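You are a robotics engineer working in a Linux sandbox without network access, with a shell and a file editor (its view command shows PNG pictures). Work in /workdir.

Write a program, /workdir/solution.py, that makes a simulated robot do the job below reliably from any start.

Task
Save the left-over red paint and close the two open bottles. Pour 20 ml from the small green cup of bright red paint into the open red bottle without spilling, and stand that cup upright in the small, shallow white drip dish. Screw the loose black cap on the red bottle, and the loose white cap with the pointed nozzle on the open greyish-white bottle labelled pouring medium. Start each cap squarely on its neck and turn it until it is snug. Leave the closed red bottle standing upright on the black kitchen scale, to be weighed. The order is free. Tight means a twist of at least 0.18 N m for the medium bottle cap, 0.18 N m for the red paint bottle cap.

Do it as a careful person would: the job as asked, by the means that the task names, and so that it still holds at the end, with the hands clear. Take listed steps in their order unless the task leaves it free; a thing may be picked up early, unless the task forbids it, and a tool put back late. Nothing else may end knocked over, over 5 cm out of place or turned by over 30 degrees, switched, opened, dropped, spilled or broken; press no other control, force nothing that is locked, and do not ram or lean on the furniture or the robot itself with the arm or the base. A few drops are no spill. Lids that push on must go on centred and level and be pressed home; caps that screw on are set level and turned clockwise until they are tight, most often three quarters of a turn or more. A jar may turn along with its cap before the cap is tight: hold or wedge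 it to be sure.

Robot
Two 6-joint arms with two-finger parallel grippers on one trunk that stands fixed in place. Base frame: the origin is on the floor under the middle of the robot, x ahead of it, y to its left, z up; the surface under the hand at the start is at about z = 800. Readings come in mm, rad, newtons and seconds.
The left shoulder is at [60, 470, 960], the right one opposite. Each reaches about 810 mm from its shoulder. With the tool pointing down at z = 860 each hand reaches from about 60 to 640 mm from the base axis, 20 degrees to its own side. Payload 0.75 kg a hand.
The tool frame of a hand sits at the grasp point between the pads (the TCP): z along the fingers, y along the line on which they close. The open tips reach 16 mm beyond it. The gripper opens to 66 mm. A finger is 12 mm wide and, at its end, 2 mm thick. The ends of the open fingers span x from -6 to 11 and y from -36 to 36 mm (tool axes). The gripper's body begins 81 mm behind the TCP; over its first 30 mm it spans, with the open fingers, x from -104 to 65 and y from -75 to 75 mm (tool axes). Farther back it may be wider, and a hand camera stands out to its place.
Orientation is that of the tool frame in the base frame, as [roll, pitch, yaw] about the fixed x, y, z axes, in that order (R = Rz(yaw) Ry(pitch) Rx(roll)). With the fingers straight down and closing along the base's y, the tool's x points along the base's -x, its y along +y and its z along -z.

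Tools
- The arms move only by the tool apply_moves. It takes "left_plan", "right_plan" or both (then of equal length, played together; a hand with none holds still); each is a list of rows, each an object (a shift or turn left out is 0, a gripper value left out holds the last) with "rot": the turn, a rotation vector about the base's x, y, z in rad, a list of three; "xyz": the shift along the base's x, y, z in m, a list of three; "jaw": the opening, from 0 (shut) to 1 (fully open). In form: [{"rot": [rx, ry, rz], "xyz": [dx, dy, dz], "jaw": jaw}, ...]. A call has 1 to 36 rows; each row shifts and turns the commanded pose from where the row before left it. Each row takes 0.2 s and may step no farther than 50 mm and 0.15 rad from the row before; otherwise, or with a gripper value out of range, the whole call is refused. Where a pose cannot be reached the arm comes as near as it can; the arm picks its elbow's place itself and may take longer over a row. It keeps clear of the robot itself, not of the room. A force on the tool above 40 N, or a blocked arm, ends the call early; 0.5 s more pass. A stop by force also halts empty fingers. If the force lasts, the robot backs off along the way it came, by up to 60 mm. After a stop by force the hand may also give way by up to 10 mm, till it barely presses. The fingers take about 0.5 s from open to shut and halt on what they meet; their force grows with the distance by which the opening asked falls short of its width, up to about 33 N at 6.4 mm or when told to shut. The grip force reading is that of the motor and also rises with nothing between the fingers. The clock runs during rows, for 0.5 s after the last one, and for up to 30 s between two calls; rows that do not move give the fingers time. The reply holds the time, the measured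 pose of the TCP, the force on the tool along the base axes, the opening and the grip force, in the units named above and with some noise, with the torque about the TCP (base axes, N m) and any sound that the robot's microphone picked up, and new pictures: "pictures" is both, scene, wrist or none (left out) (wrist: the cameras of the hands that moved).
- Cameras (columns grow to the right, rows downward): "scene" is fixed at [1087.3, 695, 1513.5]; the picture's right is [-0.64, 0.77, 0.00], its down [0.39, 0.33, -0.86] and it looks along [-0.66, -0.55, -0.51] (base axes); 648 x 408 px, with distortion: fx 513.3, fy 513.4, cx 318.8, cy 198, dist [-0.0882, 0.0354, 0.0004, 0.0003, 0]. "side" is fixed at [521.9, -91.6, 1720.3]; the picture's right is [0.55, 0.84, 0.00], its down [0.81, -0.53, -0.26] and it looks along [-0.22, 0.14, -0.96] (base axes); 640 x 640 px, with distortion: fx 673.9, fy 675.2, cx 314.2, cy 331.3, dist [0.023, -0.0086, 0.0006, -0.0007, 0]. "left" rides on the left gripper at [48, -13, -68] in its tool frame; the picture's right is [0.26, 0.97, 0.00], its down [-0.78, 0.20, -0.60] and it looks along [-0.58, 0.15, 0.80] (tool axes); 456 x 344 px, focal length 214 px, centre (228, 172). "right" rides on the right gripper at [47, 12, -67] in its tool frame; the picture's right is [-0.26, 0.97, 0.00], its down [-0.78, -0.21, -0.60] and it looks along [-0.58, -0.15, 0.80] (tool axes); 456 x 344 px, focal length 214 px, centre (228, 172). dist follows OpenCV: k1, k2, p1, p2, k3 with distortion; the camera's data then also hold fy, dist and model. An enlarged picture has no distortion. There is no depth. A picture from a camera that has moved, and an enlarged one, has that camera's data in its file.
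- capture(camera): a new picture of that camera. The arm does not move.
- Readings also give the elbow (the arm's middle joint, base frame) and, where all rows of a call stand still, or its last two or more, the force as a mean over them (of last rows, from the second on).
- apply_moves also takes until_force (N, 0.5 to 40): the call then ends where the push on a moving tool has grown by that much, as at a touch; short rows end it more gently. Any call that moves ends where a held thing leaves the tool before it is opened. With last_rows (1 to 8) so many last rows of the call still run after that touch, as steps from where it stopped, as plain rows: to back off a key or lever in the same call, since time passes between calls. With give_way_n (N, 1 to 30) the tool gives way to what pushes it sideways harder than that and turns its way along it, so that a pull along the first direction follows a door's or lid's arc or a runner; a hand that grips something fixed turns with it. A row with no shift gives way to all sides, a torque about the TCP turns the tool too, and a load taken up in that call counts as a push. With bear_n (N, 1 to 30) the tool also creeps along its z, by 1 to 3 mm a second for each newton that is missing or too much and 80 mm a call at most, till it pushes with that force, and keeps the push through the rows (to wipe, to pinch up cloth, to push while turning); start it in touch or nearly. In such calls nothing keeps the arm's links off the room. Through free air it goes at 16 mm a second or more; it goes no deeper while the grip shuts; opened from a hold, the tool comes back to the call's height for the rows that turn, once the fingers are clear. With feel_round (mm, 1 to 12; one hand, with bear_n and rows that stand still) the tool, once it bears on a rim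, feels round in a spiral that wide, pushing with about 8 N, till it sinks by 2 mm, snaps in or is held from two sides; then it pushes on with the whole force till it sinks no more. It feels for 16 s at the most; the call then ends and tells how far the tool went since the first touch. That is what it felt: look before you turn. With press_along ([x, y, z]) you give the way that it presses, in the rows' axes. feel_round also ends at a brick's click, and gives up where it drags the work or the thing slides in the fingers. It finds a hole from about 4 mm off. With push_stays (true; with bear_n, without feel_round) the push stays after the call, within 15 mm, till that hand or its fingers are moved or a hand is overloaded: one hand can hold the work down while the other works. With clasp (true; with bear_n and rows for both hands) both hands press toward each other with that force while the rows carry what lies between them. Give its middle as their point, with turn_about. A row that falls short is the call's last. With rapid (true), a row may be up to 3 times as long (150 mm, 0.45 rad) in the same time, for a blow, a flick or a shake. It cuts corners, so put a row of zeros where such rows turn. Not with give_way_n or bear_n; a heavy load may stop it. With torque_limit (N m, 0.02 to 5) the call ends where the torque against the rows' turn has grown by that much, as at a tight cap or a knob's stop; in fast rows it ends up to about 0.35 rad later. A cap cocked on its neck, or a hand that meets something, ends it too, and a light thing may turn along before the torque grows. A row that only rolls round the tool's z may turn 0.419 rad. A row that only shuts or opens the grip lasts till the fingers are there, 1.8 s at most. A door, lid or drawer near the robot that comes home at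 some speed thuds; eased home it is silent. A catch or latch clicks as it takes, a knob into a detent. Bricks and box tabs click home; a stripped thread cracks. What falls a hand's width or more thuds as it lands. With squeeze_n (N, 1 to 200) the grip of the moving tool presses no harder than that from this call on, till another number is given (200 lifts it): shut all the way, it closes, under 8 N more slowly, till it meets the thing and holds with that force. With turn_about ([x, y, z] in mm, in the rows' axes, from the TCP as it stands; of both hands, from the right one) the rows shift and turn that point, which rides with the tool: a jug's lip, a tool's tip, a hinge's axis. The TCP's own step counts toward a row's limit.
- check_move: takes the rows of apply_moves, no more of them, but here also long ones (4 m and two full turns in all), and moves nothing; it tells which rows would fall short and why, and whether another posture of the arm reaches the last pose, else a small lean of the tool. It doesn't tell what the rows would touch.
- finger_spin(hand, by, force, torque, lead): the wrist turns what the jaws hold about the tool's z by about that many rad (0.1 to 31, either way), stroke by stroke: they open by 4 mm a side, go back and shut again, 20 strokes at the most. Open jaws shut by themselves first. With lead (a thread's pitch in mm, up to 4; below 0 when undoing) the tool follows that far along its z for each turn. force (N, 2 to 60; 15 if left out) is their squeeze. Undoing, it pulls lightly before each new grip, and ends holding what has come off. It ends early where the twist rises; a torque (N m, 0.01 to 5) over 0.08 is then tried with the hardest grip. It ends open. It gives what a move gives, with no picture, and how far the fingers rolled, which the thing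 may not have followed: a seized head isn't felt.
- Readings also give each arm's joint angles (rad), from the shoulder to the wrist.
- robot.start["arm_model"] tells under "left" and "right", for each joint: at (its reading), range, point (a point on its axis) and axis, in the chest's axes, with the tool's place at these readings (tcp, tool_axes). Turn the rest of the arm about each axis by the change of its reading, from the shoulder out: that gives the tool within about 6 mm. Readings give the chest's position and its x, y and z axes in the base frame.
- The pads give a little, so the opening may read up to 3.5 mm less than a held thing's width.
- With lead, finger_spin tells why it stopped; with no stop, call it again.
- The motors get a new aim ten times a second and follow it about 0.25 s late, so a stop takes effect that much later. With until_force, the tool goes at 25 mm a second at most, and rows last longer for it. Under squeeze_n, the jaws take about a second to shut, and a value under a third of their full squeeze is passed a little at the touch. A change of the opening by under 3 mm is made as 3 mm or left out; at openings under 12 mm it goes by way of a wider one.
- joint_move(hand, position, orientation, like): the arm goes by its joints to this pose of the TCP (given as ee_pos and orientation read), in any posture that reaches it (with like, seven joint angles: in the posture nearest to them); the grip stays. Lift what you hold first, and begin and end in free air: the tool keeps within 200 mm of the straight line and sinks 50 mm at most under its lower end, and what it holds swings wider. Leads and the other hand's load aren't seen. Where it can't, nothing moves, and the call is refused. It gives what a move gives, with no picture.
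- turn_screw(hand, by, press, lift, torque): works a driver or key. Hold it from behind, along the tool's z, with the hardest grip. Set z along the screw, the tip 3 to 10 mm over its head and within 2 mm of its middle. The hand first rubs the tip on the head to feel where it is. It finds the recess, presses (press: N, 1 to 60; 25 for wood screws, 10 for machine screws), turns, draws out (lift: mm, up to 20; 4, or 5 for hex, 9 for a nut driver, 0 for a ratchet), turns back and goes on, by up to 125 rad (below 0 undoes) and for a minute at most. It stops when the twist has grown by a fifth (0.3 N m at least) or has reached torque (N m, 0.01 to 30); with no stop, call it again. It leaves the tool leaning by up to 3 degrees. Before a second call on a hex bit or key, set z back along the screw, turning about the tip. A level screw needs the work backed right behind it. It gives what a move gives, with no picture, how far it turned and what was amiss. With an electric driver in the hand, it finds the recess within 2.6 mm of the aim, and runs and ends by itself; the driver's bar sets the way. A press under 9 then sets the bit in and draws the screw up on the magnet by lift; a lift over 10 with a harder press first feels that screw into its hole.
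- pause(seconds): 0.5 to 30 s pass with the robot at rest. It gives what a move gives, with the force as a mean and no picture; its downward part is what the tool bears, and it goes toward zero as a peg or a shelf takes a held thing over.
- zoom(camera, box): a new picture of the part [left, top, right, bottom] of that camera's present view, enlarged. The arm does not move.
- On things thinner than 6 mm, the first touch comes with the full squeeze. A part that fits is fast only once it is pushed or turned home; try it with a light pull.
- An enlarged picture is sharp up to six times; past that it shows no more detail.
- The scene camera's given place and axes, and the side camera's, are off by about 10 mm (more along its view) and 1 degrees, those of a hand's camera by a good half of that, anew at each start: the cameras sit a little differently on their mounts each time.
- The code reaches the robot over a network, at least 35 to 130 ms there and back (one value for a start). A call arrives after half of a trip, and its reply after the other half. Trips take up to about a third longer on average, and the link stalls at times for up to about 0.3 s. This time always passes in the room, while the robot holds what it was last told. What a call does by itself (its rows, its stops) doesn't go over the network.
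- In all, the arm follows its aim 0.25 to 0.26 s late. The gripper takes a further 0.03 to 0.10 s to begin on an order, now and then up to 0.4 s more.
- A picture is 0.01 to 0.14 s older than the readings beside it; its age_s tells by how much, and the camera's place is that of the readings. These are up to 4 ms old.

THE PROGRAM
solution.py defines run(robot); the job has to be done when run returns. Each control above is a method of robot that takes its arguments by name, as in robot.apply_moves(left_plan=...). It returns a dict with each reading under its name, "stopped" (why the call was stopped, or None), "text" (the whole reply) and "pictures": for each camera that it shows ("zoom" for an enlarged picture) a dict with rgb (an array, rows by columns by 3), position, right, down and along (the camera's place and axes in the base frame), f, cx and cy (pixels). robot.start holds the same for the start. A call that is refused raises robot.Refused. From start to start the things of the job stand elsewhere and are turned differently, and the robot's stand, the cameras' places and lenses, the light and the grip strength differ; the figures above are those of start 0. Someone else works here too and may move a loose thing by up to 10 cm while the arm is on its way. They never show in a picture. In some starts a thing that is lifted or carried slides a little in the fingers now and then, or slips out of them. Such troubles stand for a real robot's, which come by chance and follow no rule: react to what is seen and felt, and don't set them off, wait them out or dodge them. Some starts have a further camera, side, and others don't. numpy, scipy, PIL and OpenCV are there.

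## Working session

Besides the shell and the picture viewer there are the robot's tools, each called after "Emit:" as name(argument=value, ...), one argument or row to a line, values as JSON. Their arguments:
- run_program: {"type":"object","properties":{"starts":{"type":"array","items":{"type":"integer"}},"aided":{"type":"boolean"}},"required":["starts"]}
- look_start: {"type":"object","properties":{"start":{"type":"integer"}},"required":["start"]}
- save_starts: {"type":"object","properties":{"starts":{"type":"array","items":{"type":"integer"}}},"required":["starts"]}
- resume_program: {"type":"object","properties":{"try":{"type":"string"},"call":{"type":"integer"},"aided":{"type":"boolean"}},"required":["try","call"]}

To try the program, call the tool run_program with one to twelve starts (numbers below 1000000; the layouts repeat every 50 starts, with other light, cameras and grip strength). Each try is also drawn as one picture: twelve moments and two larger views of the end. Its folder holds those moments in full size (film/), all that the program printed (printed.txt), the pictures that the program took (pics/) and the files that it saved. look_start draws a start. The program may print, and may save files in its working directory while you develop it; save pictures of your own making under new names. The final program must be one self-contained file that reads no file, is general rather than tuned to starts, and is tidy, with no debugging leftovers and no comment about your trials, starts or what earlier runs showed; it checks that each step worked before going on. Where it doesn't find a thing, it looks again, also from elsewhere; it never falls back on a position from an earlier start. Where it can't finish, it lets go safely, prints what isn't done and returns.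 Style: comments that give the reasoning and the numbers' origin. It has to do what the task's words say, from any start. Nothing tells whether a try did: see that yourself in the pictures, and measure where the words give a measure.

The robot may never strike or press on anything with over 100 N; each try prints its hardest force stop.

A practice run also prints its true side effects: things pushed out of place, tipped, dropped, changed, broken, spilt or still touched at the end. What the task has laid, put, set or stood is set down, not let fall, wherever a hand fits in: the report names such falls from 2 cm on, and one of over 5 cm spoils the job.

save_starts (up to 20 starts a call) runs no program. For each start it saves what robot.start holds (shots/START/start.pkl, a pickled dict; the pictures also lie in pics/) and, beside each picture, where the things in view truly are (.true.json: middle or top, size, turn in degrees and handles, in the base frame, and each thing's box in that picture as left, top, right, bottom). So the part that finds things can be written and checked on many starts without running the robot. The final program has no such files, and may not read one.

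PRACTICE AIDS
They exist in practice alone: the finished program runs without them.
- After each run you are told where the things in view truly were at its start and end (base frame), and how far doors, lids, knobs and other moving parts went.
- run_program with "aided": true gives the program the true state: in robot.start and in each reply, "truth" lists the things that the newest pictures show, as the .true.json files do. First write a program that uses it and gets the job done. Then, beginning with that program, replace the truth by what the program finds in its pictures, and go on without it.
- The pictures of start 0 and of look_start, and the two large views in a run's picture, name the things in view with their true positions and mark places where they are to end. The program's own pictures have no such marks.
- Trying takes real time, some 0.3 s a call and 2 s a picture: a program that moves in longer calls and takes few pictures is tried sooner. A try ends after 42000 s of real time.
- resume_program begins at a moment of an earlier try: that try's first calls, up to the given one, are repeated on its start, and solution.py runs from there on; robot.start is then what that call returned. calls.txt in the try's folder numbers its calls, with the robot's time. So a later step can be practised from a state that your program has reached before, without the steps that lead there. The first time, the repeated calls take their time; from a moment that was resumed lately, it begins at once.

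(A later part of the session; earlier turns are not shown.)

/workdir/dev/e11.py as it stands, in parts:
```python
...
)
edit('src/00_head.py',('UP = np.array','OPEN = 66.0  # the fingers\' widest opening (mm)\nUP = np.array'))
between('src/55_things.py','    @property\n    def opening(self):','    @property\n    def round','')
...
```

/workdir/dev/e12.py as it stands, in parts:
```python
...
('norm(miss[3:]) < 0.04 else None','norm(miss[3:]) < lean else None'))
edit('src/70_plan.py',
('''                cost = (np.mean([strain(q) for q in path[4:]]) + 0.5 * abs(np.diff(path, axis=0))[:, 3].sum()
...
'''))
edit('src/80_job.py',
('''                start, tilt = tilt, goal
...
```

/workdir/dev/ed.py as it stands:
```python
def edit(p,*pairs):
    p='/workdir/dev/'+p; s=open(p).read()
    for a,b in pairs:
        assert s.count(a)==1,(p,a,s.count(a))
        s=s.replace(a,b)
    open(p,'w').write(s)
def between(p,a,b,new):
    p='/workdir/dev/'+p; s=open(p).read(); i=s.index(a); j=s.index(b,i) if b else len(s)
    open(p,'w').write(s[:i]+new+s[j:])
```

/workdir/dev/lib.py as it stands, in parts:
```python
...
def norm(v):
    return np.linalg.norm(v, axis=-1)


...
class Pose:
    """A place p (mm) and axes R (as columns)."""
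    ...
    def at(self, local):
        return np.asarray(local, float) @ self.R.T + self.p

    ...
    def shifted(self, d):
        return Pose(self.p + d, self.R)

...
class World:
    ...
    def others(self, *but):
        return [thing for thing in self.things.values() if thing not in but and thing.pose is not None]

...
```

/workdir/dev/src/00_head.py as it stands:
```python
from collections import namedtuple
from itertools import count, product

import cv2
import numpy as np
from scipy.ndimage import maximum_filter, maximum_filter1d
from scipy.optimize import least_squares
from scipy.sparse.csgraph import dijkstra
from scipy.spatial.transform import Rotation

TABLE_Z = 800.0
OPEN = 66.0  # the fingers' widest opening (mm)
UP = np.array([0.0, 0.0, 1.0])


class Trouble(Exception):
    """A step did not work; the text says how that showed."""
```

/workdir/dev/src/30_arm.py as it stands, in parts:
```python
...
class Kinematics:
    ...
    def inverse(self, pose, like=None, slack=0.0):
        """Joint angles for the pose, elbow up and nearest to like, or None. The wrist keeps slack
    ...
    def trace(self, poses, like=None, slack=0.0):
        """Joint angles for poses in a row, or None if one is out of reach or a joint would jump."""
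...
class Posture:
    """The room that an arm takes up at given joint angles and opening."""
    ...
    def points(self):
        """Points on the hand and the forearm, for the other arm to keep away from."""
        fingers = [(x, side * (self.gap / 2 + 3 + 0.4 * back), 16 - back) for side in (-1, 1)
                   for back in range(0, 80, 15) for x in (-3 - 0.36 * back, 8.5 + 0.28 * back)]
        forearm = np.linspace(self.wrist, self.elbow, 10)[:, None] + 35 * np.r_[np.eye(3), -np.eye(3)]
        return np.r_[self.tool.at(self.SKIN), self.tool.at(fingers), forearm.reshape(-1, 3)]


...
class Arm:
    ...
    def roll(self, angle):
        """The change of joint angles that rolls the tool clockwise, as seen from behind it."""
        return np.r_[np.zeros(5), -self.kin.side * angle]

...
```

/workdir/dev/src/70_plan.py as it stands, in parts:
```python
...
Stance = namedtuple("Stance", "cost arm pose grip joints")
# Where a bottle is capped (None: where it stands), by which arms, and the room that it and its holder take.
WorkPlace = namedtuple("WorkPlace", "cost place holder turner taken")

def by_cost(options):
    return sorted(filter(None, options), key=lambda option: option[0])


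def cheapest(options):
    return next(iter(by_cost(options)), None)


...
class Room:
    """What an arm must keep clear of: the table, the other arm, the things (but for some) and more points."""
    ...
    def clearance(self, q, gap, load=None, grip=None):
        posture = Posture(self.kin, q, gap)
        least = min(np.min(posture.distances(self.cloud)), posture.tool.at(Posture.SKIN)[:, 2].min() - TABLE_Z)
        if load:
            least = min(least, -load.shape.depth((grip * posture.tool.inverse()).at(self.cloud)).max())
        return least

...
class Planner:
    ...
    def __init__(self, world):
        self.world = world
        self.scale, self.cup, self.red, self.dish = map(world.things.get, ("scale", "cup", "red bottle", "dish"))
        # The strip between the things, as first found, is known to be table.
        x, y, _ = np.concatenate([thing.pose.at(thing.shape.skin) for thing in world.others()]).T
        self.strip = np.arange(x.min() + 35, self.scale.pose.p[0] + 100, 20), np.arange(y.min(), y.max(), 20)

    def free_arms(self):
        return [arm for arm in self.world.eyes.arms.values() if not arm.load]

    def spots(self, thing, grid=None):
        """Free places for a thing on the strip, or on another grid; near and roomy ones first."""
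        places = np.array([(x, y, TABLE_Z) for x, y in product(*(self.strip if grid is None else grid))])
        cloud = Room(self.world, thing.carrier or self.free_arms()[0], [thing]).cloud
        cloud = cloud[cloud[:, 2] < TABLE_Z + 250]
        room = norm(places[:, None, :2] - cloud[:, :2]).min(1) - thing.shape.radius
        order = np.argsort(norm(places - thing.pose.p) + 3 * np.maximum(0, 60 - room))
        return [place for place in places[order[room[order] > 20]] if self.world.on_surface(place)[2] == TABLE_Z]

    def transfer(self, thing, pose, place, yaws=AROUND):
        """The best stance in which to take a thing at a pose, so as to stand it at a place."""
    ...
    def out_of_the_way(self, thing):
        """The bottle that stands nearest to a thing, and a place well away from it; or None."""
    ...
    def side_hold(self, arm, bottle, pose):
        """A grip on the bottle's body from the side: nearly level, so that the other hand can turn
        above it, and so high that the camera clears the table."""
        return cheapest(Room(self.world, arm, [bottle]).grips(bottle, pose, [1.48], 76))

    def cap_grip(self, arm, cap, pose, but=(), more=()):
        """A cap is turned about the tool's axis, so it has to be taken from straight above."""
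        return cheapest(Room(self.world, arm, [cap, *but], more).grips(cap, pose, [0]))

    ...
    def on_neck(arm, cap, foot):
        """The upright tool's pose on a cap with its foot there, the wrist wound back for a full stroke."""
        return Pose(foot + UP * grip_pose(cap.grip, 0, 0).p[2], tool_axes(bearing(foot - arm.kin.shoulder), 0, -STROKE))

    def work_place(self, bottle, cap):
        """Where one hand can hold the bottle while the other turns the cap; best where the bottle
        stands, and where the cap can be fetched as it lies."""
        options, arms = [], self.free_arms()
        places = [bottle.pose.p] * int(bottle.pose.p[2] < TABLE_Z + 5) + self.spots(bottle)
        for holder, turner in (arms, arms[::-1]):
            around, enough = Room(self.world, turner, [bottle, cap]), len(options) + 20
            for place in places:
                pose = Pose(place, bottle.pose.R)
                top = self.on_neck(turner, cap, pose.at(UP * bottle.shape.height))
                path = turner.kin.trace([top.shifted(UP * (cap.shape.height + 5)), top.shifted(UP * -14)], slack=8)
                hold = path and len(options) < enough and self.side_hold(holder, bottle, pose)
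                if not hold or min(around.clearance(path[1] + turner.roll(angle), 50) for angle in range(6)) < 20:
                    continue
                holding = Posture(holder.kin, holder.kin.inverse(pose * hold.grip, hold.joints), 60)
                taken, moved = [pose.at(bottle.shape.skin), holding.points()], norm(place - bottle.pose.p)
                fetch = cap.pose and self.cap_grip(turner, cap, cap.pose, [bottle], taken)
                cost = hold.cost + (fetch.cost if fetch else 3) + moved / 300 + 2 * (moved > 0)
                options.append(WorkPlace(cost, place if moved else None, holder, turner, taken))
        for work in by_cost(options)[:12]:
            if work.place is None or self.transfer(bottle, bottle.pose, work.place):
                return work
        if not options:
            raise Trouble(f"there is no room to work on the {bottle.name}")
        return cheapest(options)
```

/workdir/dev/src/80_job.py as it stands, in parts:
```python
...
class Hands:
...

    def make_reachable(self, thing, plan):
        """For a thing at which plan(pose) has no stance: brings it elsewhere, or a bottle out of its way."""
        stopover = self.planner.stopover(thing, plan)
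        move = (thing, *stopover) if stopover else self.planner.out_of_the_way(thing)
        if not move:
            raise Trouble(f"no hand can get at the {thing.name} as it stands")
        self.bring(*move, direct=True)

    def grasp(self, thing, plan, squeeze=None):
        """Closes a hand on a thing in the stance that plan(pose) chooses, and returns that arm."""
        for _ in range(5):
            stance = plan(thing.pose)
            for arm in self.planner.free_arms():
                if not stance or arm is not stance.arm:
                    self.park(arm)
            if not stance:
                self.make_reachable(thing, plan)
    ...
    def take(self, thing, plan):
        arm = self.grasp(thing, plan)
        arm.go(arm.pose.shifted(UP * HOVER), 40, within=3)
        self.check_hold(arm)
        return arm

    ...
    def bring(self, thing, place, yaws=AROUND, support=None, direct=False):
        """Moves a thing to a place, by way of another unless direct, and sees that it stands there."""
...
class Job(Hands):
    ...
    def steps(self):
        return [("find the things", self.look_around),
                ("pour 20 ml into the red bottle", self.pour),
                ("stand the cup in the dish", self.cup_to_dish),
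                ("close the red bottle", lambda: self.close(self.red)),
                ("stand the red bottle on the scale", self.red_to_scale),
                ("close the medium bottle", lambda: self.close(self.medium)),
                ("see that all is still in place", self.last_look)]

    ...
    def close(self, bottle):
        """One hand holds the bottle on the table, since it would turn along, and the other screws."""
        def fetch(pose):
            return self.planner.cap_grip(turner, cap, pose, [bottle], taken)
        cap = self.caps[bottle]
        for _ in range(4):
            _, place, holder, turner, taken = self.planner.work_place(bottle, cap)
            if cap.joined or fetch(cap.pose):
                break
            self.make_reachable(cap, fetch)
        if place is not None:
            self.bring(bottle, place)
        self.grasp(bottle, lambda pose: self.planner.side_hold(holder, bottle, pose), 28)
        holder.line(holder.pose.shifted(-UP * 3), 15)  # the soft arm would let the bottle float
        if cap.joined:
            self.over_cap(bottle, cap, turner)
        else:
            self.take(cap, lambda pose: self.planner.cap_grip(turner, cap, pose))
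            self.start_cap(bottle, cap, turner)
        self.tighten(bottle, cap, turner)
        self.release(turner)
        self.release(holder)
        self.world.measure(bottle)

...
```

View /workdir/dev/m1.png

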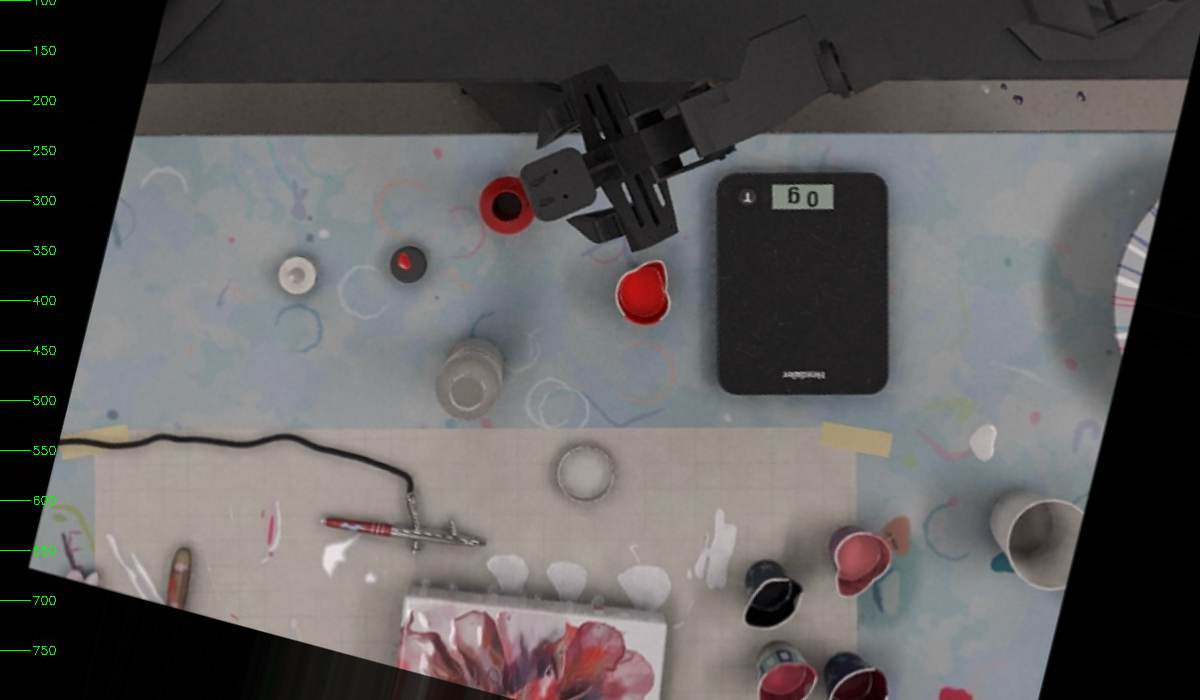

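```bash
cd /workdir/dev; cat > e13.py <<'E'
from ed import *
edit('src/70_plan.py',
('''# Where a bottle is capped (None: where it stands), by which arms, and the room that it and its holder take.
WorkPlace = namedtuple("WorkPlace", "cost place holder turner taken")''',
'''# Where a bottle is capped (None: where it stands) and by which arms; fetch(pose) gives a stance at
# the cap that keeps clear of the bottle and its holder.
WorkPlace = namedtuple("WorkPlace", "cost place holder turner fetch")'''),
('''        # The strip between the things, as first found, is known to be table.
        x, y, _ = np.concatenate([thing.pose.at(thing.shape.skin) for thing in world.others()]).T
        self.strip = np.arange(x.min() + 35, self.scale.pose.p[0] + 100, 20), np.arange(y.min(), y.max(), 20)
''','''        # The strip beside the scale, as far as the things stand, is free table; its edge is 4 cm farther out.
        y = [thing.pose.p[1] for thing in world.others()]
        self.strip = self.scale.pose.p[0] + np.arange(-105, 100, 20), np.arange(min(y) - 20, max(y), 20)
'''),
('''    def spots(self, thing, grid=None):
        """Free places for a thing on the strip, or on another grid; near and roomy ones first."""
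        places = np.array([(x, y, TABLE_Z) for x, y in product(*(self.strip if grid is None else grid))])
''','''    def spots(self, thing):
        """Free places for a thing on the strip; near and roomy ones first."""
        places = np.array([(x, y, TABLE_Z) for x, y in product(*self.strip)])
'''))
between('src/70_plan.py','    def work_place(self',None,'''    def work_places(self, bottle, cap):
        """For either way of sharing the work, the best place at which one hand can hold the bottle while
        the other turns the cap; best where the bottle stands, and where the cap can be fetched as it lies."""
        best, arms = [], self.free_arms()
        places = [bottle.pose.p] * int(bottle.pose.p[2] < TABLE_Z + 5) + self.spots(bottle)
        for holder, turner in (arms, arms[::-1]):
            around, options = Room(self.world, turner, [bottle, cap]), []
            for place in places:
                pose = Pose(place, bottle.pose.R)
                top = self.on_neck(turner, cap, pose.at(UP * bottle.shape.height))
                path = turner.kin.trace([top.shifted(UP * (cap.shape.height + 5)), top.shifted(UP * -14)], slack=8)
                hold = path and len(options) < 30 and self.side_hold(holder, bottle, pose)
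                if not hold or min(around.clearance(path[1] + turner.roll(angle), 50) for angle in range(6)) < 20:
                    continue
                holding = Posture(holder.kin, holder.kin.inverse(pose * hold.grip, hold.joints), 60)
                fetch = partial(self.cap_grip, turner, cap, [bottle], [pose.at(bottle.shape.skin), holding.points()])
                pick, moved = cap.pose and fetch(cap.pose), norm(place - bottle.pose.p)
                cost = hold.cost + (pick.cost if pick else 3) + moved / 300 + 2 * (moved > 0)
                options.append(WorkPlace(cost, place if moved else None, holder, turner, fetch))
            # A bottle that can't get there in one move goes by way of another place.
            best.append(next((work for work in by_cost(options)[:6]
                              if work.place is None or self.transfer(bottle, bottle.pose, work.place)),
                             options and cheapest(options)._replace(cost=cheapest(options).cost + 3)))
        if not any(best):
            raise Trouble(f"there is no room to work on the {bottle.name}")
        return by_cost(best)
''')
edit('src/70_plan.py',('def cap_grip(self, arm, cap, pose, but=(), more=()):','def cap_grip(self, arm, cap, but, more, pose):'))
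edit('src/00_head.py',('from itertools','from functools import partial\nfrom itertools'))
between('src/80_job.py','    def make_reachable','    def grasp','''    def make_reachable(self, thing, *plans):
        """For a thing at which no plan(pose) has a stance: brings it elsewhere, or a bottle out of its way."""
        for plan in plans:
            stopover = self.planner.stopover(thing, plan)
            if stopover:
                return self.bring(thing, *stopover, direct=True)
        move = self.planner.out_of_the_way(thing)
        if not move:
            raise Trouble(f"no hand can get at the {thing.name} as it stands")
        self.bring(*move, direct=True)

''')
between('src/80_job.py','        def fetch(pose):','        if place is not None:','''        cap = self.caps[bottle]
        for _ in range(4):
            works = self.planner.work_places(bottle, cap)
            _, place, holder, turner, fetch = works[0]
            if cap.joined or fetch(cap.pose):
                break
            self.make_reachable(cap, *[work.fetch for work in works])
''')
edit('src/80_job.py',('self.take(cap, lambda pose: self.planner.cap_grip(turner, cap, pose))','self.take(cap, partial(self.planner.cap_grip, turner, cap, [], []))'),
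('lambda pose: self.planner.side_hold(holder, bottle, pose), 28)','partial(self.planner.side_hold, holder, bottle), 28)'),
('lambda: self.close(self.red))','partial(self.close, self.red))'),('lambda: self.close(self.medium))','partial(self.close, self.medium))'))
E
python3 e13.py; ./build.sh dev/dbg.py; cd ..; export OMP_NUM_THREADS=1 OPENBLAS_NUM_THREADS=1; (python3 dev/mock.py '[15,20,4,10]+list(range(50,100,2))' > /tmp/m0 2>&1 &) ; (python3 dev/mock.py '[29,5,11,23]+list(range(51,100,2))' > /tmp/m1 2>&1 &); sleep 330; cat /tmp/m0 /tmp/m1 | uniq | cut -c1-200
```

```text
15 | | L:red0.3 L:cup0.0 q45=0.9,1.8 | | L:red0.0 L:red1.5 R:bla0.0 | L:red0.0 | R:med0.3 L:med1.5 R:whi0.0 | (4.0, 'stand the cup in the dish', 'left') 1109 rows 52s
20 | | L:red0.3 L:cup0.3 q45=0.5,1.8 | | L:red0.0 L:red1.5 R:bla0.0 | L:red0.0 | R:med0.3 L:med1.5 R:whi0.0 | (4.0, 'stand the cup in the dish', 'left') 1119 rows 46s
4 | | L:red0.0 L:cup0.0 q45=-0.8,1.8 | | L:bla0.6 L:red0.0 L:red1.5 R:bla0.0 | L:red0.0 | R:med0.3 L:med1.5 R:whi0.0 | (4.0, 'stand the cup in the dish', 'left') 1210 rows 82s
10 | | L:red0.3 L:cup0.6 q45=-0.4,1.6 | | R:bla0.6 L:red0.0 L:red1.5 R:bla0.0 | L:red0.0 | L:med1.5 R:whi0.0 | (4.2, 'pour 20 ml into the red bottle', 'left') 1123 rows 76s
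50 | moved white cap | L:red0.0 L:cup0.3 q45=1.2,1.7 | | L:red0.0 L:red1.5 R:bla0.0 | L:red0.0 | R:med0.6 L:med1.5 R:whi0.0 | (4.0, 'stand the cup in the dish', 'left') 1071 rows 38s
29 | | L:red0.0 L:cup0.3 q45=-0.5,1.8 | | L:bla0.6 L:red0.0 L:red1.5 R:bla0.0 | L:red0.0 | R:med0.3 L:med1.5 R:whi0.0 | (4.0, 'pour 20 ml into the red bottle', 'left') 1225 rows 88s
5 | | L:red0.0 L:cup0.0 q45=-0.9,1.7 | L:cup0.6 | L:bla0.6 L:red0.0 L:red1.5 R:bla0.0 | L:red0.0 | L:med1.5 R:whi0.0 | (4.0, 'stand the cup in the dish', 'left') 1267 rows 75s
11 | | L:red0.3 L:cup0.3 q45=-0.6,1.9 | | L:bla0.6 L:red0.0 L:red1.5 R:bla0.0 | L:red0.0 | R:med0.0 L:med1.5 R:whi0.0 | (4.4, 'pour 20 ml into the red bottle', 'left') 1219 rows 83s
23 | | L:red0.6 L:cup0.3 q45=0.7,1.8 | R:cup0.6 | R:bla0.6 L:red0.0 L:red1.5 R:bla0.0 | L:red0.0 | R:med0.0 L:med1.5 R:whi0.0 | (4.8, 'pour 20 ml into the red bottle', 'left') 1291 rows 65s
```

Emit:
run_program(
  starts=[60,61,62,63,64,65],
  aided=true,
)

```text
start 60: the program ran to its end; ended at 762 s after 458 calls; force stops 0; side effects: none; picture: runs/029_start60/film.png
truly, at the start (base frame, mm): red paint cup middle [291.0, 66.0, 827.0], turned -32.0 degrees; red paint bottle middle [305.0, -25.0, 874.0], turned -102.0 degrees; shallow drip dish middle [619.0, 63.0, 806.0], turned 131.0 degrees; pouring medium bottle middle [394.0, -76.0, 880.0], turned 0.0 degrees; kitchen scale pan top [398.0, 250.0, 818.0], turned -90.0 degrees; kitchen scale tare button middle [294.0, 195.0, 819.0], slid to -0.0 (shut 0.0, open 2.0); red paint bottle cap middle [360.0, -140.0, 808.0], turned -90.0 degrees; kitchen scale middle [380.0, 250.0, 809.0], turned -90.0 degrees; medium bottle cap middle [370.0, -250.0, 823.0], turned -90.0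 degrees
truly, at the end (base frame, mm): red paint cup middle [622.0, 63.0, 831.0], turned -20.0 degrees; red paint bottle middle [398.0, 250.0, 892.0], turned -62.0 degrees; shallow drip dish middle [619.0, 64.0, 806.0], turned 131.0 degrees; pouring medium bottle middle [396.0, -78.0, 880.0], turned 0.0 degrees; kitchen scale pan top [398.0, 250.0, 818.0], turned -90.0 degrees; red paint bottle cap middle [398.0, 250.0, 962.0], turned -153.0 degrees; turntable middle [400.0, 680.0, 866.0], turned to -0.0 degrees (shut 0.0, open 360.0); small empty cup middle [300.0, -660.0, 827.0], turned -90.0 degrees; turntable base middle [400.0, 680.0, 826.0], turned -90.0 degrees; kitchen scale middle [380.0, 250.0, 809.0], turned -90.0 degrees; kitchen scale tare button middle [294.0, 195.0, 819.0], slid to -0.0 (shut 0.0, open 2.0); empty pouring cup middle [620.0, 470.0, 842.0], turned -90.0 degrees; medium bottle cap middle [396.0, -78.0, 972.0], turned 169.0 degrees
truly, parts that move: kitchen scale tare button slides from 0 (shut) to 2 (open) mm: -0 at the start, -0 to -0 on the way, -0 at the end; turntable turns from 0 (shut) to 360 (open) degrees: -0 at the start, -0 to -0 on the way, -0 at the end; airbrush trigger slides from 0 (shut) to 4 (open) mm: -0 at the start, -0 to -0 on the way, -0 at the end
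20.5 ml poured
time 759.0 calls 458 pics 192 cpu 245

start 61: the program ran to its end; ended at 948 s after 566 calls; force stops 0; side effects: none; picture: runs/029_start61/film.png
truly, at the start (base frame, mm): red paint cup middle [259.0, 55.0, 827.0], turned 73.0 degrees; red paint bottle middle [286.0, -73.0, 874.0], turned -15.0 degrees; shallow drip dish middle [472.0, -24.0, 806.0], turned 172.0 degrees; pouring medium bottle middle [441.0, -174.0, 880.0], turned -10.0 degrees; kitchen scale pan top [398.0, 250.0, 818.0], turned -90.0 degrees; medium bottle cap middle [370.0, -250.0, 823.0], turned -90.0 degrees; kitchen scale tare button middle [294.0, 195.0, 819.0], slid to -0.0 (shut 0.0, open 2.0); red paint bottle cap middle [360.0, -140.0, 808.0], turned -90.0 degrees; kitchen scale middle [380.0, 250.0, 809.0], turned -90.0 degrees
truly, at the end (base frame, mm): red paint cup middle [471.0, -23.0, 831.0], turned 96.0 degrees; red paint bottle middle [399.0, 250.0, 892.0], turned 21.0 degrees; shallow drip dish middle [472.0, -24.0, 806.0], turned 172.0 degrees; pouring medium bottle middle [398.0, -110.0, 880.0], turned -12.0 degrees; kitchen scale pan top [398.0, 250.0, 818.0], turned -90.0 degrees; red paint bottle cap middle [399.0, 250.0, 962.0], turned -111.0 degrees; turntable middle [400.0, 680.0, 866.0], turned to -0.0 degrees (shut 0.0, open 360.0); small empty cup middle [300.0, -660.0, 827.0], turned -90.0 degrees; kitchen scale middle [380.0, 250.0, 809.0], turned -90.0 degrees; medium bottle cap middle [398.0, -110.0, 972.0], turned 164.0 degrees; kitchen scale tare button middle [294.0, 195.0, 819.0], slid to -0.0 (shut 0.0, open 2.0); empty pouring cup middle [620.0, 470.0, 842.0], turned -90.0 degrees
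truly, parts that move: kitchen scale tare button slides from 0 (shut) to 2 (open) mm: -0 at the start, -0 to -0 on the way, -0 at the end; turntable turns from 0 (shut) to 360 (open) degrees: -0 at the start, -0 to -0 on the way, -0 at the end; airbrush trigger slides from 0 (shut) to 4 (open) mm: -0 at the start, -0 to -0 on the way, -0 at the end
20.5 ml poured
Trying to close the medium bottle: the right arm was stopped in row 5 (right hand): the held thing left the tool; the commanded pose is now the measured one
time 944.2 calls 566 pics 218 cpu 282

start 62: the program did not end by itself; ended at 823 s after 535 calls; force stops 0; side effects: none; picture: runs/029_start62/film.png
truly, at the start (base frame, mm): red paint cup middle [379.0, 49.0, 827.0], turned 137.0 degrees; red paint bottle middle [329.0, -71.0, 874.0], turned -102.0 degrees; shallow drip dish middle [546.0, 188.0, 806.0], turned -66.0 degrees; pouring medium bottle middle [475.0, -287.0, 880.0], turned 92.0 degrees; kitchen scale pan top [398.0, 250.0, 818.0], turned -90.0 degrees; medium bottle cap middle [370.0, -250.0, 823.0], turned -90.0 degrees; kitchen scale tare button middle [294.0, 195.0, 819.0], slid to -0.0 (shut 0.0, open 2.0); red paint bottle cap middle [360.0, -140.0, 808.0], turned -90.0 degrees; kitchen scale middle [380.0, 250.0, 809.0], turned -90.0 degrees
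truly, at the end (base frame, mm): red paint cup middle [546.0, 185.0, 831.0], turned 177.0 degrees; red paint bottle middle [399.0, 249.0, 892.0], turned -79.0 degrees; shallow drip dish middle [547.0, 186.0, 806.0], turned -68.0 degrees; pouring medium bottle middle [480.0, -149.0, 880.0], turned 115.0 degrees; red paint bottle cap middle [399.0, 249.0, 962.0], turned -155.0 degrees; turntable middle [400.0, 680.0, 866.0], turned to -0.0 degrees (shut 0.0, open 360.0); small empty cup middle [300.0, -660.0, 827.0], turned -90.0 degrees; kitchen scale middle [380.0, 250.0, 809.0], turned -90.0 degrees; medium bottle cap middle [480.0, -149.0, 972.0], turned -158.0 degrees; kitchen scale tare button middle [294.0, 195.0, 819.0], slid to -0.0 (shut 0.0, open 2.0); empty pouring cup middle [620.0, 470.0, 842.0], turned -90.0 degrees
truly, parts that move: kitchen scale tare button slides from 0 (shut) to 2 (open) mm: -0 at the start, -0 to -0 on the way, -0 at the end; turntable turns from 0 (shut) to 360 (open) degrees: -0 at the start, -0 to -0 on the way, -0 at the end; airbrush trigger slides from 0 (shut) to 4 (open) mm: -0 at the start, -0 to -0 on the way, -0 at the end
20.5 ml poured
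Trying to close the red bottle: the black cap sits askew in the fingers

start 63: the program ran to its end; ended at 1006 s after 613 calls; force stops 0; side effects: medium was pushed out of place; picture: runs/029_start63/film.png
truly, at the start (base frame, mm): red paint cup middle [397.0, 102.0, 827.0], turned -83.0 degrees; red paint bottle middle [426.0, -20.0, 874.0], turned 78.0 degrees; shallow drip dish middle [621.0, 66.0, 806.0], turned 40.0 degrees; pouring medium bottle middle [469.0, -253.0, 880.0], turned -171.0 degrees; kitchen scale pan top [398.0, 300.0, 818.0], turned -90.0 degrees; medium bottle cap middle [370.0, -200.0, 823.0], turned -90.0 degrees; red paint bottle cap middle [360.0, -90.0, 808.0], turned -90.0 degrees; kitchen scale tare button middle [294.0, 245.0, 819.0], slid to -0.0 (shut 0.0, open 2.0); kitchen scale middle [380.0, 300.0, 809.0], turned -90.0 degrees
truly, at the end (base frame, mm): red paint cup middle [619.0, 69.0, 831.0], turned 157.0 degrees; red paint bottle middle [398.0, 300.0, 892.0], turned 98.0 degrees; shallow drip dish middle [621.0, 67.0, 806.0], turned 36.0 degrees; pouring medium bottle middle [423.0, -76.0, 880.0], turned -152.0 degrees; kitchen scale pan top [398.0, 300.0, 818.0], turned -90.0 degrees; red paint bottle cap middle [398.0, 300.0, 962.0], turned 99.0 degrees; small empty cup middle [300.0, -610.0, 827.0], turned -90.0 degrees; kitchen scale middle [380.0, 300.0, 809.0], turned -90.0 degrees; kitchen scale tare button middle [294.0, 245.0, 819.0], slid to -0.0 (shut 0.0, open 2.0); turntable middle [400.0, 730.0, 866.0], turned to -0.0 degrees (shut 0.0, open 360.0); turntable base middle [400.0, 730.0, 826.0], turned -90.0 degrees; empty pouring cup middle [620.0, 520.0, 842.0],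 turned -90.0 degrees; air hose middle [591.0, -565.0, 804.0]; yellow paint bottle cap middle [340.0, -880.0, 944.0], turned -89.0 degrees; medium bottle cap middle [423.0, -76.0, 972.0], turned -179.0 degrees
truly, parts that move: kitchen scale tare button slides from 0 (shut) to 2 (open) mm: -0 at the start, -0 to -0 on the way, -0 at the end; turntable turns from 0 (shut) to 360 (open) degrees: -0 at the start, -0 to -0 on the way, -0 at the end; airbrush trigger slides from 0 (shut) to 4 (open) mm: -0 at the start, -0 to -0 on the way, -0 at the end
20.5 ml poured
Trying to close the red bottle: the black cap sits askew in the fingers
time 1002.2 calls 613 pics 223 cpu 252

start 64: the program ran to its end; ended at 777 s after 460 calls; force stops 0; side effects: none; picture: runs/029_start64/film.png
truly, at the start (base frame, mm): red paint cup middle [348.0, 71.0, 827.0], turned 18.0 degrees; red paint bottle middle [416.0, -61.0, 874.0], turned -140.0 degrees; shallow drip dish middle [468.0, 107.0, 806.0], turned 28.0 degrees; pouring medium bottle middle [484.0, -200.0, 880.0], turned 36.0 degrees; kitchen scale pan top [398.0, 250.0, 818.0], turned -90.0 degrees; medium bottle cap middle [370.0, -250.0, 823.0], turned -90.0 degrees; red paint bottle cap middle [360.0, -140.0, 808.0], turned -90.0 degrees; kitchen scale tare button middle [294.0, 195.0, 819.0], slid to -0.0 (shut 0.0, open 2.0); kitchen scale middle [380.0, 250.0, 809.0], turned -90.0 degrees
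truly, at the end (base frame, mm): red paint cup middle [468.0, 109.0, 831.0], turned 80.0 degrees; red paint bottle middle [399.0, 248.0, 892.0], turned -119.0 degrees; shallow drip dish middle [468.0, 107.0, 806.0], turned 28.0 degrees; pouring medium bottle middle [480.0, -151.0, 880.0], turned 36.0 degrees; kitchen scale pan top [398.0, 250.0, 818.0], turned -90.0 degrees; red paint bottle cap middle [399.0, 248.0, 962.0], turned -168.0 degrees; turntable middle [400.0, 680.0, 866.0], turned to -0.0 degrees (shut 0.0, open 360.0); small empty cup middle [300.0, -660.0, 827.0], turned -90.0 degrees; kitchen scale middle [380.0, 250.0, 809.0], turned -90.0 degrees; turntable base middle [400.0, 680.0, 826.0], turned -90.0 degrees; medium bottle cap middle [480.0, -151.0, 972.0], turned -163.0 degrees; kitchen scale tare button middle [294.0, 195.0, 819.0], slid to -0.0 (shut 0.0, open 2.0); empty pouring cup middle [620.0, 470.0, 842.0], turned -90.0 degrees
truly, parts that move: kitchen scale tare button slides from 0 (shut) to 2 (open) mm: -0 at the start, -0 to -0 on the way, -0 at the end; turntable turns from 0 (shut) to 360 (open) degrees: -0 at the start, -0 to -0 on the way, -0 at the end; airbrush trigger slides from 0 (shut) to 4 (open) mm: -0 at the start, -0 to -0 on the way, -0 at the end
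19.6 ml poured
time 772.6 calls 460 pics 191 cpu 247

start 65: the program ran to its end; ended at 858 s after 531 calls; force stops 0; side effects: none; picture: runs/029_start65/film.png
truly, at the start (base frame, mm): red paint cup middle [294.0, 83.0, 827.0], turned -85.0 degrees; red paint bottle middle [384.0, 33.0, 874.0], turned 52.0 degrees; shallow drip dish middle [557.0, 245.0, 806.0], turned -69.0 degrees; pouring medium bottle middle [444.0, -132.0, 880.0], turned 173.0 degrees; kitchen scale pan top [398.0, 350.0, 818.0], turned -90.0 degrees; red paint bottle cap middle [360.0, -40.0, 808.0], turned -90.0 degrees; kitchen scale tare button middle [294.0, 295.0, 819.0], slid to -0.0 (shut 0.0, open 2.0); medium bottle cap middle [370.0, -150.0, 823.0], turned -90.0 degrees; kitchen scale middle [380.0, 350.0, 809.0], turned -90.0 degrees
truly, at the end (base frame, mm): red paint cup middle [555.0, 243.0, 831.0], turned -102.0 degrees; red paint bottle middle [397.0, 350.0, 892.0], turned 91.0 degrees; shallow drip dish middle [555.0, 245.0, 806.0], turned -68.0 degrees; pouring medium bottle middle [355.0, -33.0, 880.0], turned -166.0 degrees; red paint bottle cap middle [397.0, 350.0, 962.0], turned 166.0 degrees; small empty cup middle [300.0, -560.0, 827.0], turned -90.0 degrees; kitchen scale middle [380.0, 350.0, 809.0], turned -90.0 degrees; kitchen scale tare button middle [294.0, 295.0, 819.0], slid to -0.0 (shut 0.0, open 2.0); yellow paint bottle cap middle [340.0, -830.0, 944.0], turned -89.0 degrees; turntable middle [400.0, 780.0, 866.0], turned to -0.0 degrees (shut 0.0, open 360.0); turquoise paint bottle cap middle [450.0, -830.0, 944.0], turned -68.0 degrees; air hose middle [591.0, -516.0, 804.0]; empty pouring cup middle [620.0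, 570.0, 842.0], turned -90.0 degrees; yellow paint bottle middle [340.0, -830.0, 874.0], turned -89.0 degrees
truly, parts that move: kitchen scale tare button slides from 0 (shut) to 2 (open) mm: -0 at the start, -0 to -0 on the way, -0 at the end; turntable turns from 0 (shut) to 360 (open) degrees: -0 at the start, -0 to -0 on the way, -0 at the end; airbrush trigger slides from 0 (shut) to 4 (open) mm: -0 at the start, -0 to -0 on the way, -0 at the end
20.5 ml poured
Trying to close the medium bottle: the white cap sits askew in the fingers
time 854.5 calls 531 pics 208 cpu 241
```

```bash
cd /workdir; ls runs/029_start62; tail -5 runs/029_start62/notes.txt | cut -c1-200; tail -3 runs/029_start62/calls.txt; cat runs/029_start62/printed.txt; free -m; for s in 62 63 65; do echo == $s; grep -E "cap" runs/029_start$s/notes.txt | grep -v search | cut -c1-170; done; cat /tmp/m0 /tmp/m1 | uniq | grep -B1 -A1 -E "Trying|Not|RANGE|LOOK|\(-|\([0-2]\." | cut -c1-220; wc -l /tmp/m0 /tmp/m1
```

```text
calls.txt
film
film.png
notes.txt
pics
printed.txt
solution.py
state_1.pkl
state_2.pkl
state_3.pkl
state_4.pkl
state_5.pkl
state_6.pkl
 809.0 #520 release:right  
 810.4 #521 jaws: left (66.0,) -> 66.0 F 0.1 
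 821.5 #525 release:left  
 821.5 #527 measure:medium bottle at [ 477.9 -152.6  800. ] moved [ 2.  -0.3  0. ] [0. 0. 0.] deg tilt 0.0 like 0.39 true-mine [  2.1   3.6 -17.1] tilt 0 
 821.5 #527 ===== 6 see that all is still in place
533 822.8 s zoom
534 823.0 s zoom
535 823.1 s zoom
20.5 ml poured
Trying to close the red bottle: the black cap sits askew in the fingers
               total        used        free      shared  buff/cache   available
Mem:            3984         357        2887          13         965        3626
Swap:              0           0           0
== 62
 424.1 #277 refresh:right,black cap False 
 424.1 #280 measure:black cap,right at [ 358.2 -142.6  800. ] moved [ 0.3 -0.1  0. ] [0. 0. 0.] deg tilt 0.0 like 0.58 true-mine [1.8 2.6 0. ] tilt 0 
 436.0 #286 take:black cap  
 449.9 #293 measure_held:black cap,right at [253.    8.  971.8] moved [-3.2 -1.9  0.1] [-0.7  1.7 -0. ] deg tilt 2.1 like 0.39 true-mine [ 0.8  1.8 -0.7] tilt 4 
 465.2 #302 measure_held:black cap,right at [275.  -91.5 817.4] moved [-0.6 -0.1 -0.4] [-0.1  0.1 -0. ] deg tilt 0.2 like 0.44 true-mine [1.  1.4 0.7] tilt 7 
 525.1 #341 refresh:right,black cap False 
 525.1 #344 measure:black cap,right at [276.1 -89.2 800. ] moved [-0.6 -0.9  0. ] [0. 0. 0.] deg tilt 0.0 like 0.51 true-mine [0.9 2.2 0. ] tilt 0 
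 537.0 #350 take:black cap  
 551.3 #357 measure_held:black cap,right at [258.2   8.5 972.2] moved [-1.2 -0.7  0.3] [ 1.1  0.6 -0. ] deg tilt 1.1 like 0.35 true-mine [ 1.7  2.6 -0.1] tilt 1 
 735.0 #481 refresh:right,white cap False 
 735.0 #484 measure:white cap,right at [ 367.3 -252.4  800. ] moved [-0.   0.2  0. ] [0. 0. 0.] deg tilt 0.0 like 0.39 true-mine [ 2.7  2.4 -0.8] tilt 0 
 750.2 #492 take:white cap  
 766.2 #499 measure_held:white cap,right at [ 448.5 -153.9  984.3] moved [-1.2 -0.7  0.4] [-0.6  2.3  0. ] deg tilt 2.3 like 0.29 true-mine [ 1.5  2.8 -0.1] tilt 3 
== 63
 518.9 #326 refresh:right,black cap False 
 518.9 #329 measure:black cap,right at [358.2 -95.2 800. ] moved [-0.  -0.2  0. ] [0. 0. 0.] deg tilt 0.0 like 0.57 true-mine [1.8 5.2 0. ] tilt 0 
 540.5 #342 take:black cap  
 553.1 #349 measure_held:black cap,right at [282.5   3.1 972.9] moved [ 0.9 -0.3  0.2] [-0.9 -1.5 -0. ] deg tilt 2.1 like 0.37 true-mine [0.8 4.8 0.2] tilt 1 
 560.6 #357 measure_held:black cap,right at [ 278.5 -101.2  821.2] moved [ 0.2  0.  -0.4] [-0.2 -1.3 -0. ] deg tilt 1.4 like 0.44 true-mine [ 1.7  4.2 -0.1] tilt 2 
 640.1 #407 refresh:right,black cap False 
 640.1 #410 measure:black cap,right at [277.9 -98.8 800. ] moved [ 1.  -0.6  0. ] [0. 0. 0.] deg tilt 0.0 like 0.55 true-mine [2.1 4.8 0. ] tilt 0 
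 660.4 #422 take:black cap  
 681.7 #431 measure_held:black cap,right at [283.    0.3 974.6] moved [1.4 0.1 0.7] [ 0.1 -0.5 -0. ] deg tilt 0.9 like 0.38 true-mine [ 0.1  4.8 -0.5] tilt 0 
 909.5 #563 refresh:right,white cap False 
 909.5 #566 measure:white cap,right at [ 367.4 -205.3  800. ] moved [ 0.1 -0.2  0. ] [0. 0. 0.] deg tilt 0.0 like 0.37 true-mine [ 2.6  5.3 -0.8] tilt 0 
 930.0 #575 take:white cap  
 945.3 #582 measure_held:white cap,right at [395.6 -89.6 984.9] moved [0.4 0.8 0.2] [ 0.5 -1.7 -0. ] deg tilt 1.8 like 0.34 true-mine [ 2.1  5.8 -0.7] tilt 0 
== 65
 399.7 #244 refresh:right,black cap False 
 399.7 #247 measure:black cap,right at [356.5 -39.4 800. ] moved [0.1 0.1 0. ] [0. 0. 0.] deg tilt 0.0 like 0.55 true-mine [ 3.5 -0.6  0. ] tilt 0 
 416.7 #256 take:black cap  
 427.6 #262 measure_held:black cap,right at [252.9  13.8 973.9] moved [-0.1 -0.6 -0.3] [-1.9 -0.7  0. ] deg tilt 1.6 like 0.31 true-mine [4.1 0.  0.2] tilt 1 
 641.4 #402 refresh:right,white cap False 
 641.4 #405 measure:white cap,right at [ 367.4 -149.2  800. ] moved [-0.5 -0.4  0. ] [0. 0. 0.] deg tilt 0.0 like 0.41 true-mine [ 2.6 -0.8 -0.8] tilt 0 
 660.7 #416 take:white cap  
 674.5 #423 measure_held:white cap,right at [323.1 -45.8 985.4] moved [-1.9 -1.3 -0.1] [-4.5  9.2 -0. ] deg tilt 11.3 like 0.29 true-mine [ 2.6 -0.1  0.3] tilt 10 
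 682.1 #431 measure_held:white cap,right at [ 273.6 -110.3  818.7] moved [-0.1 -0.2 -0.3] [ 0.6 -1.2 -0. ] deg tilt 1.6 like 0.24 true-mine [ 2.9 -0.3 -0.5] tilt 2 
 760.1 #480 refresh:right,white cap False 
 760.1 #483 measure:white cap,right at [ 267.9 -109.4  800. ] moved [-0.1  0.6  0. ] [0. 0. 0.] deg tilt 0.0 like 0.34 true-mine [ 3.1 -0.6 -0.8] tilt 0 
 773.4 #489 take:white cap  
 796.3 #498 measure_held:white cap,right at [329.7 -43.  985.6] moved [ 0.5 -0.   0.1] [-0.5  1.2 -0. ] deg tilt 1.4 like 0.31 true-mine [ 2.8 -0.3 -0.4] tilt 0 
   29 /tmp/m0
   29 /tmp/m1
   58 total
```

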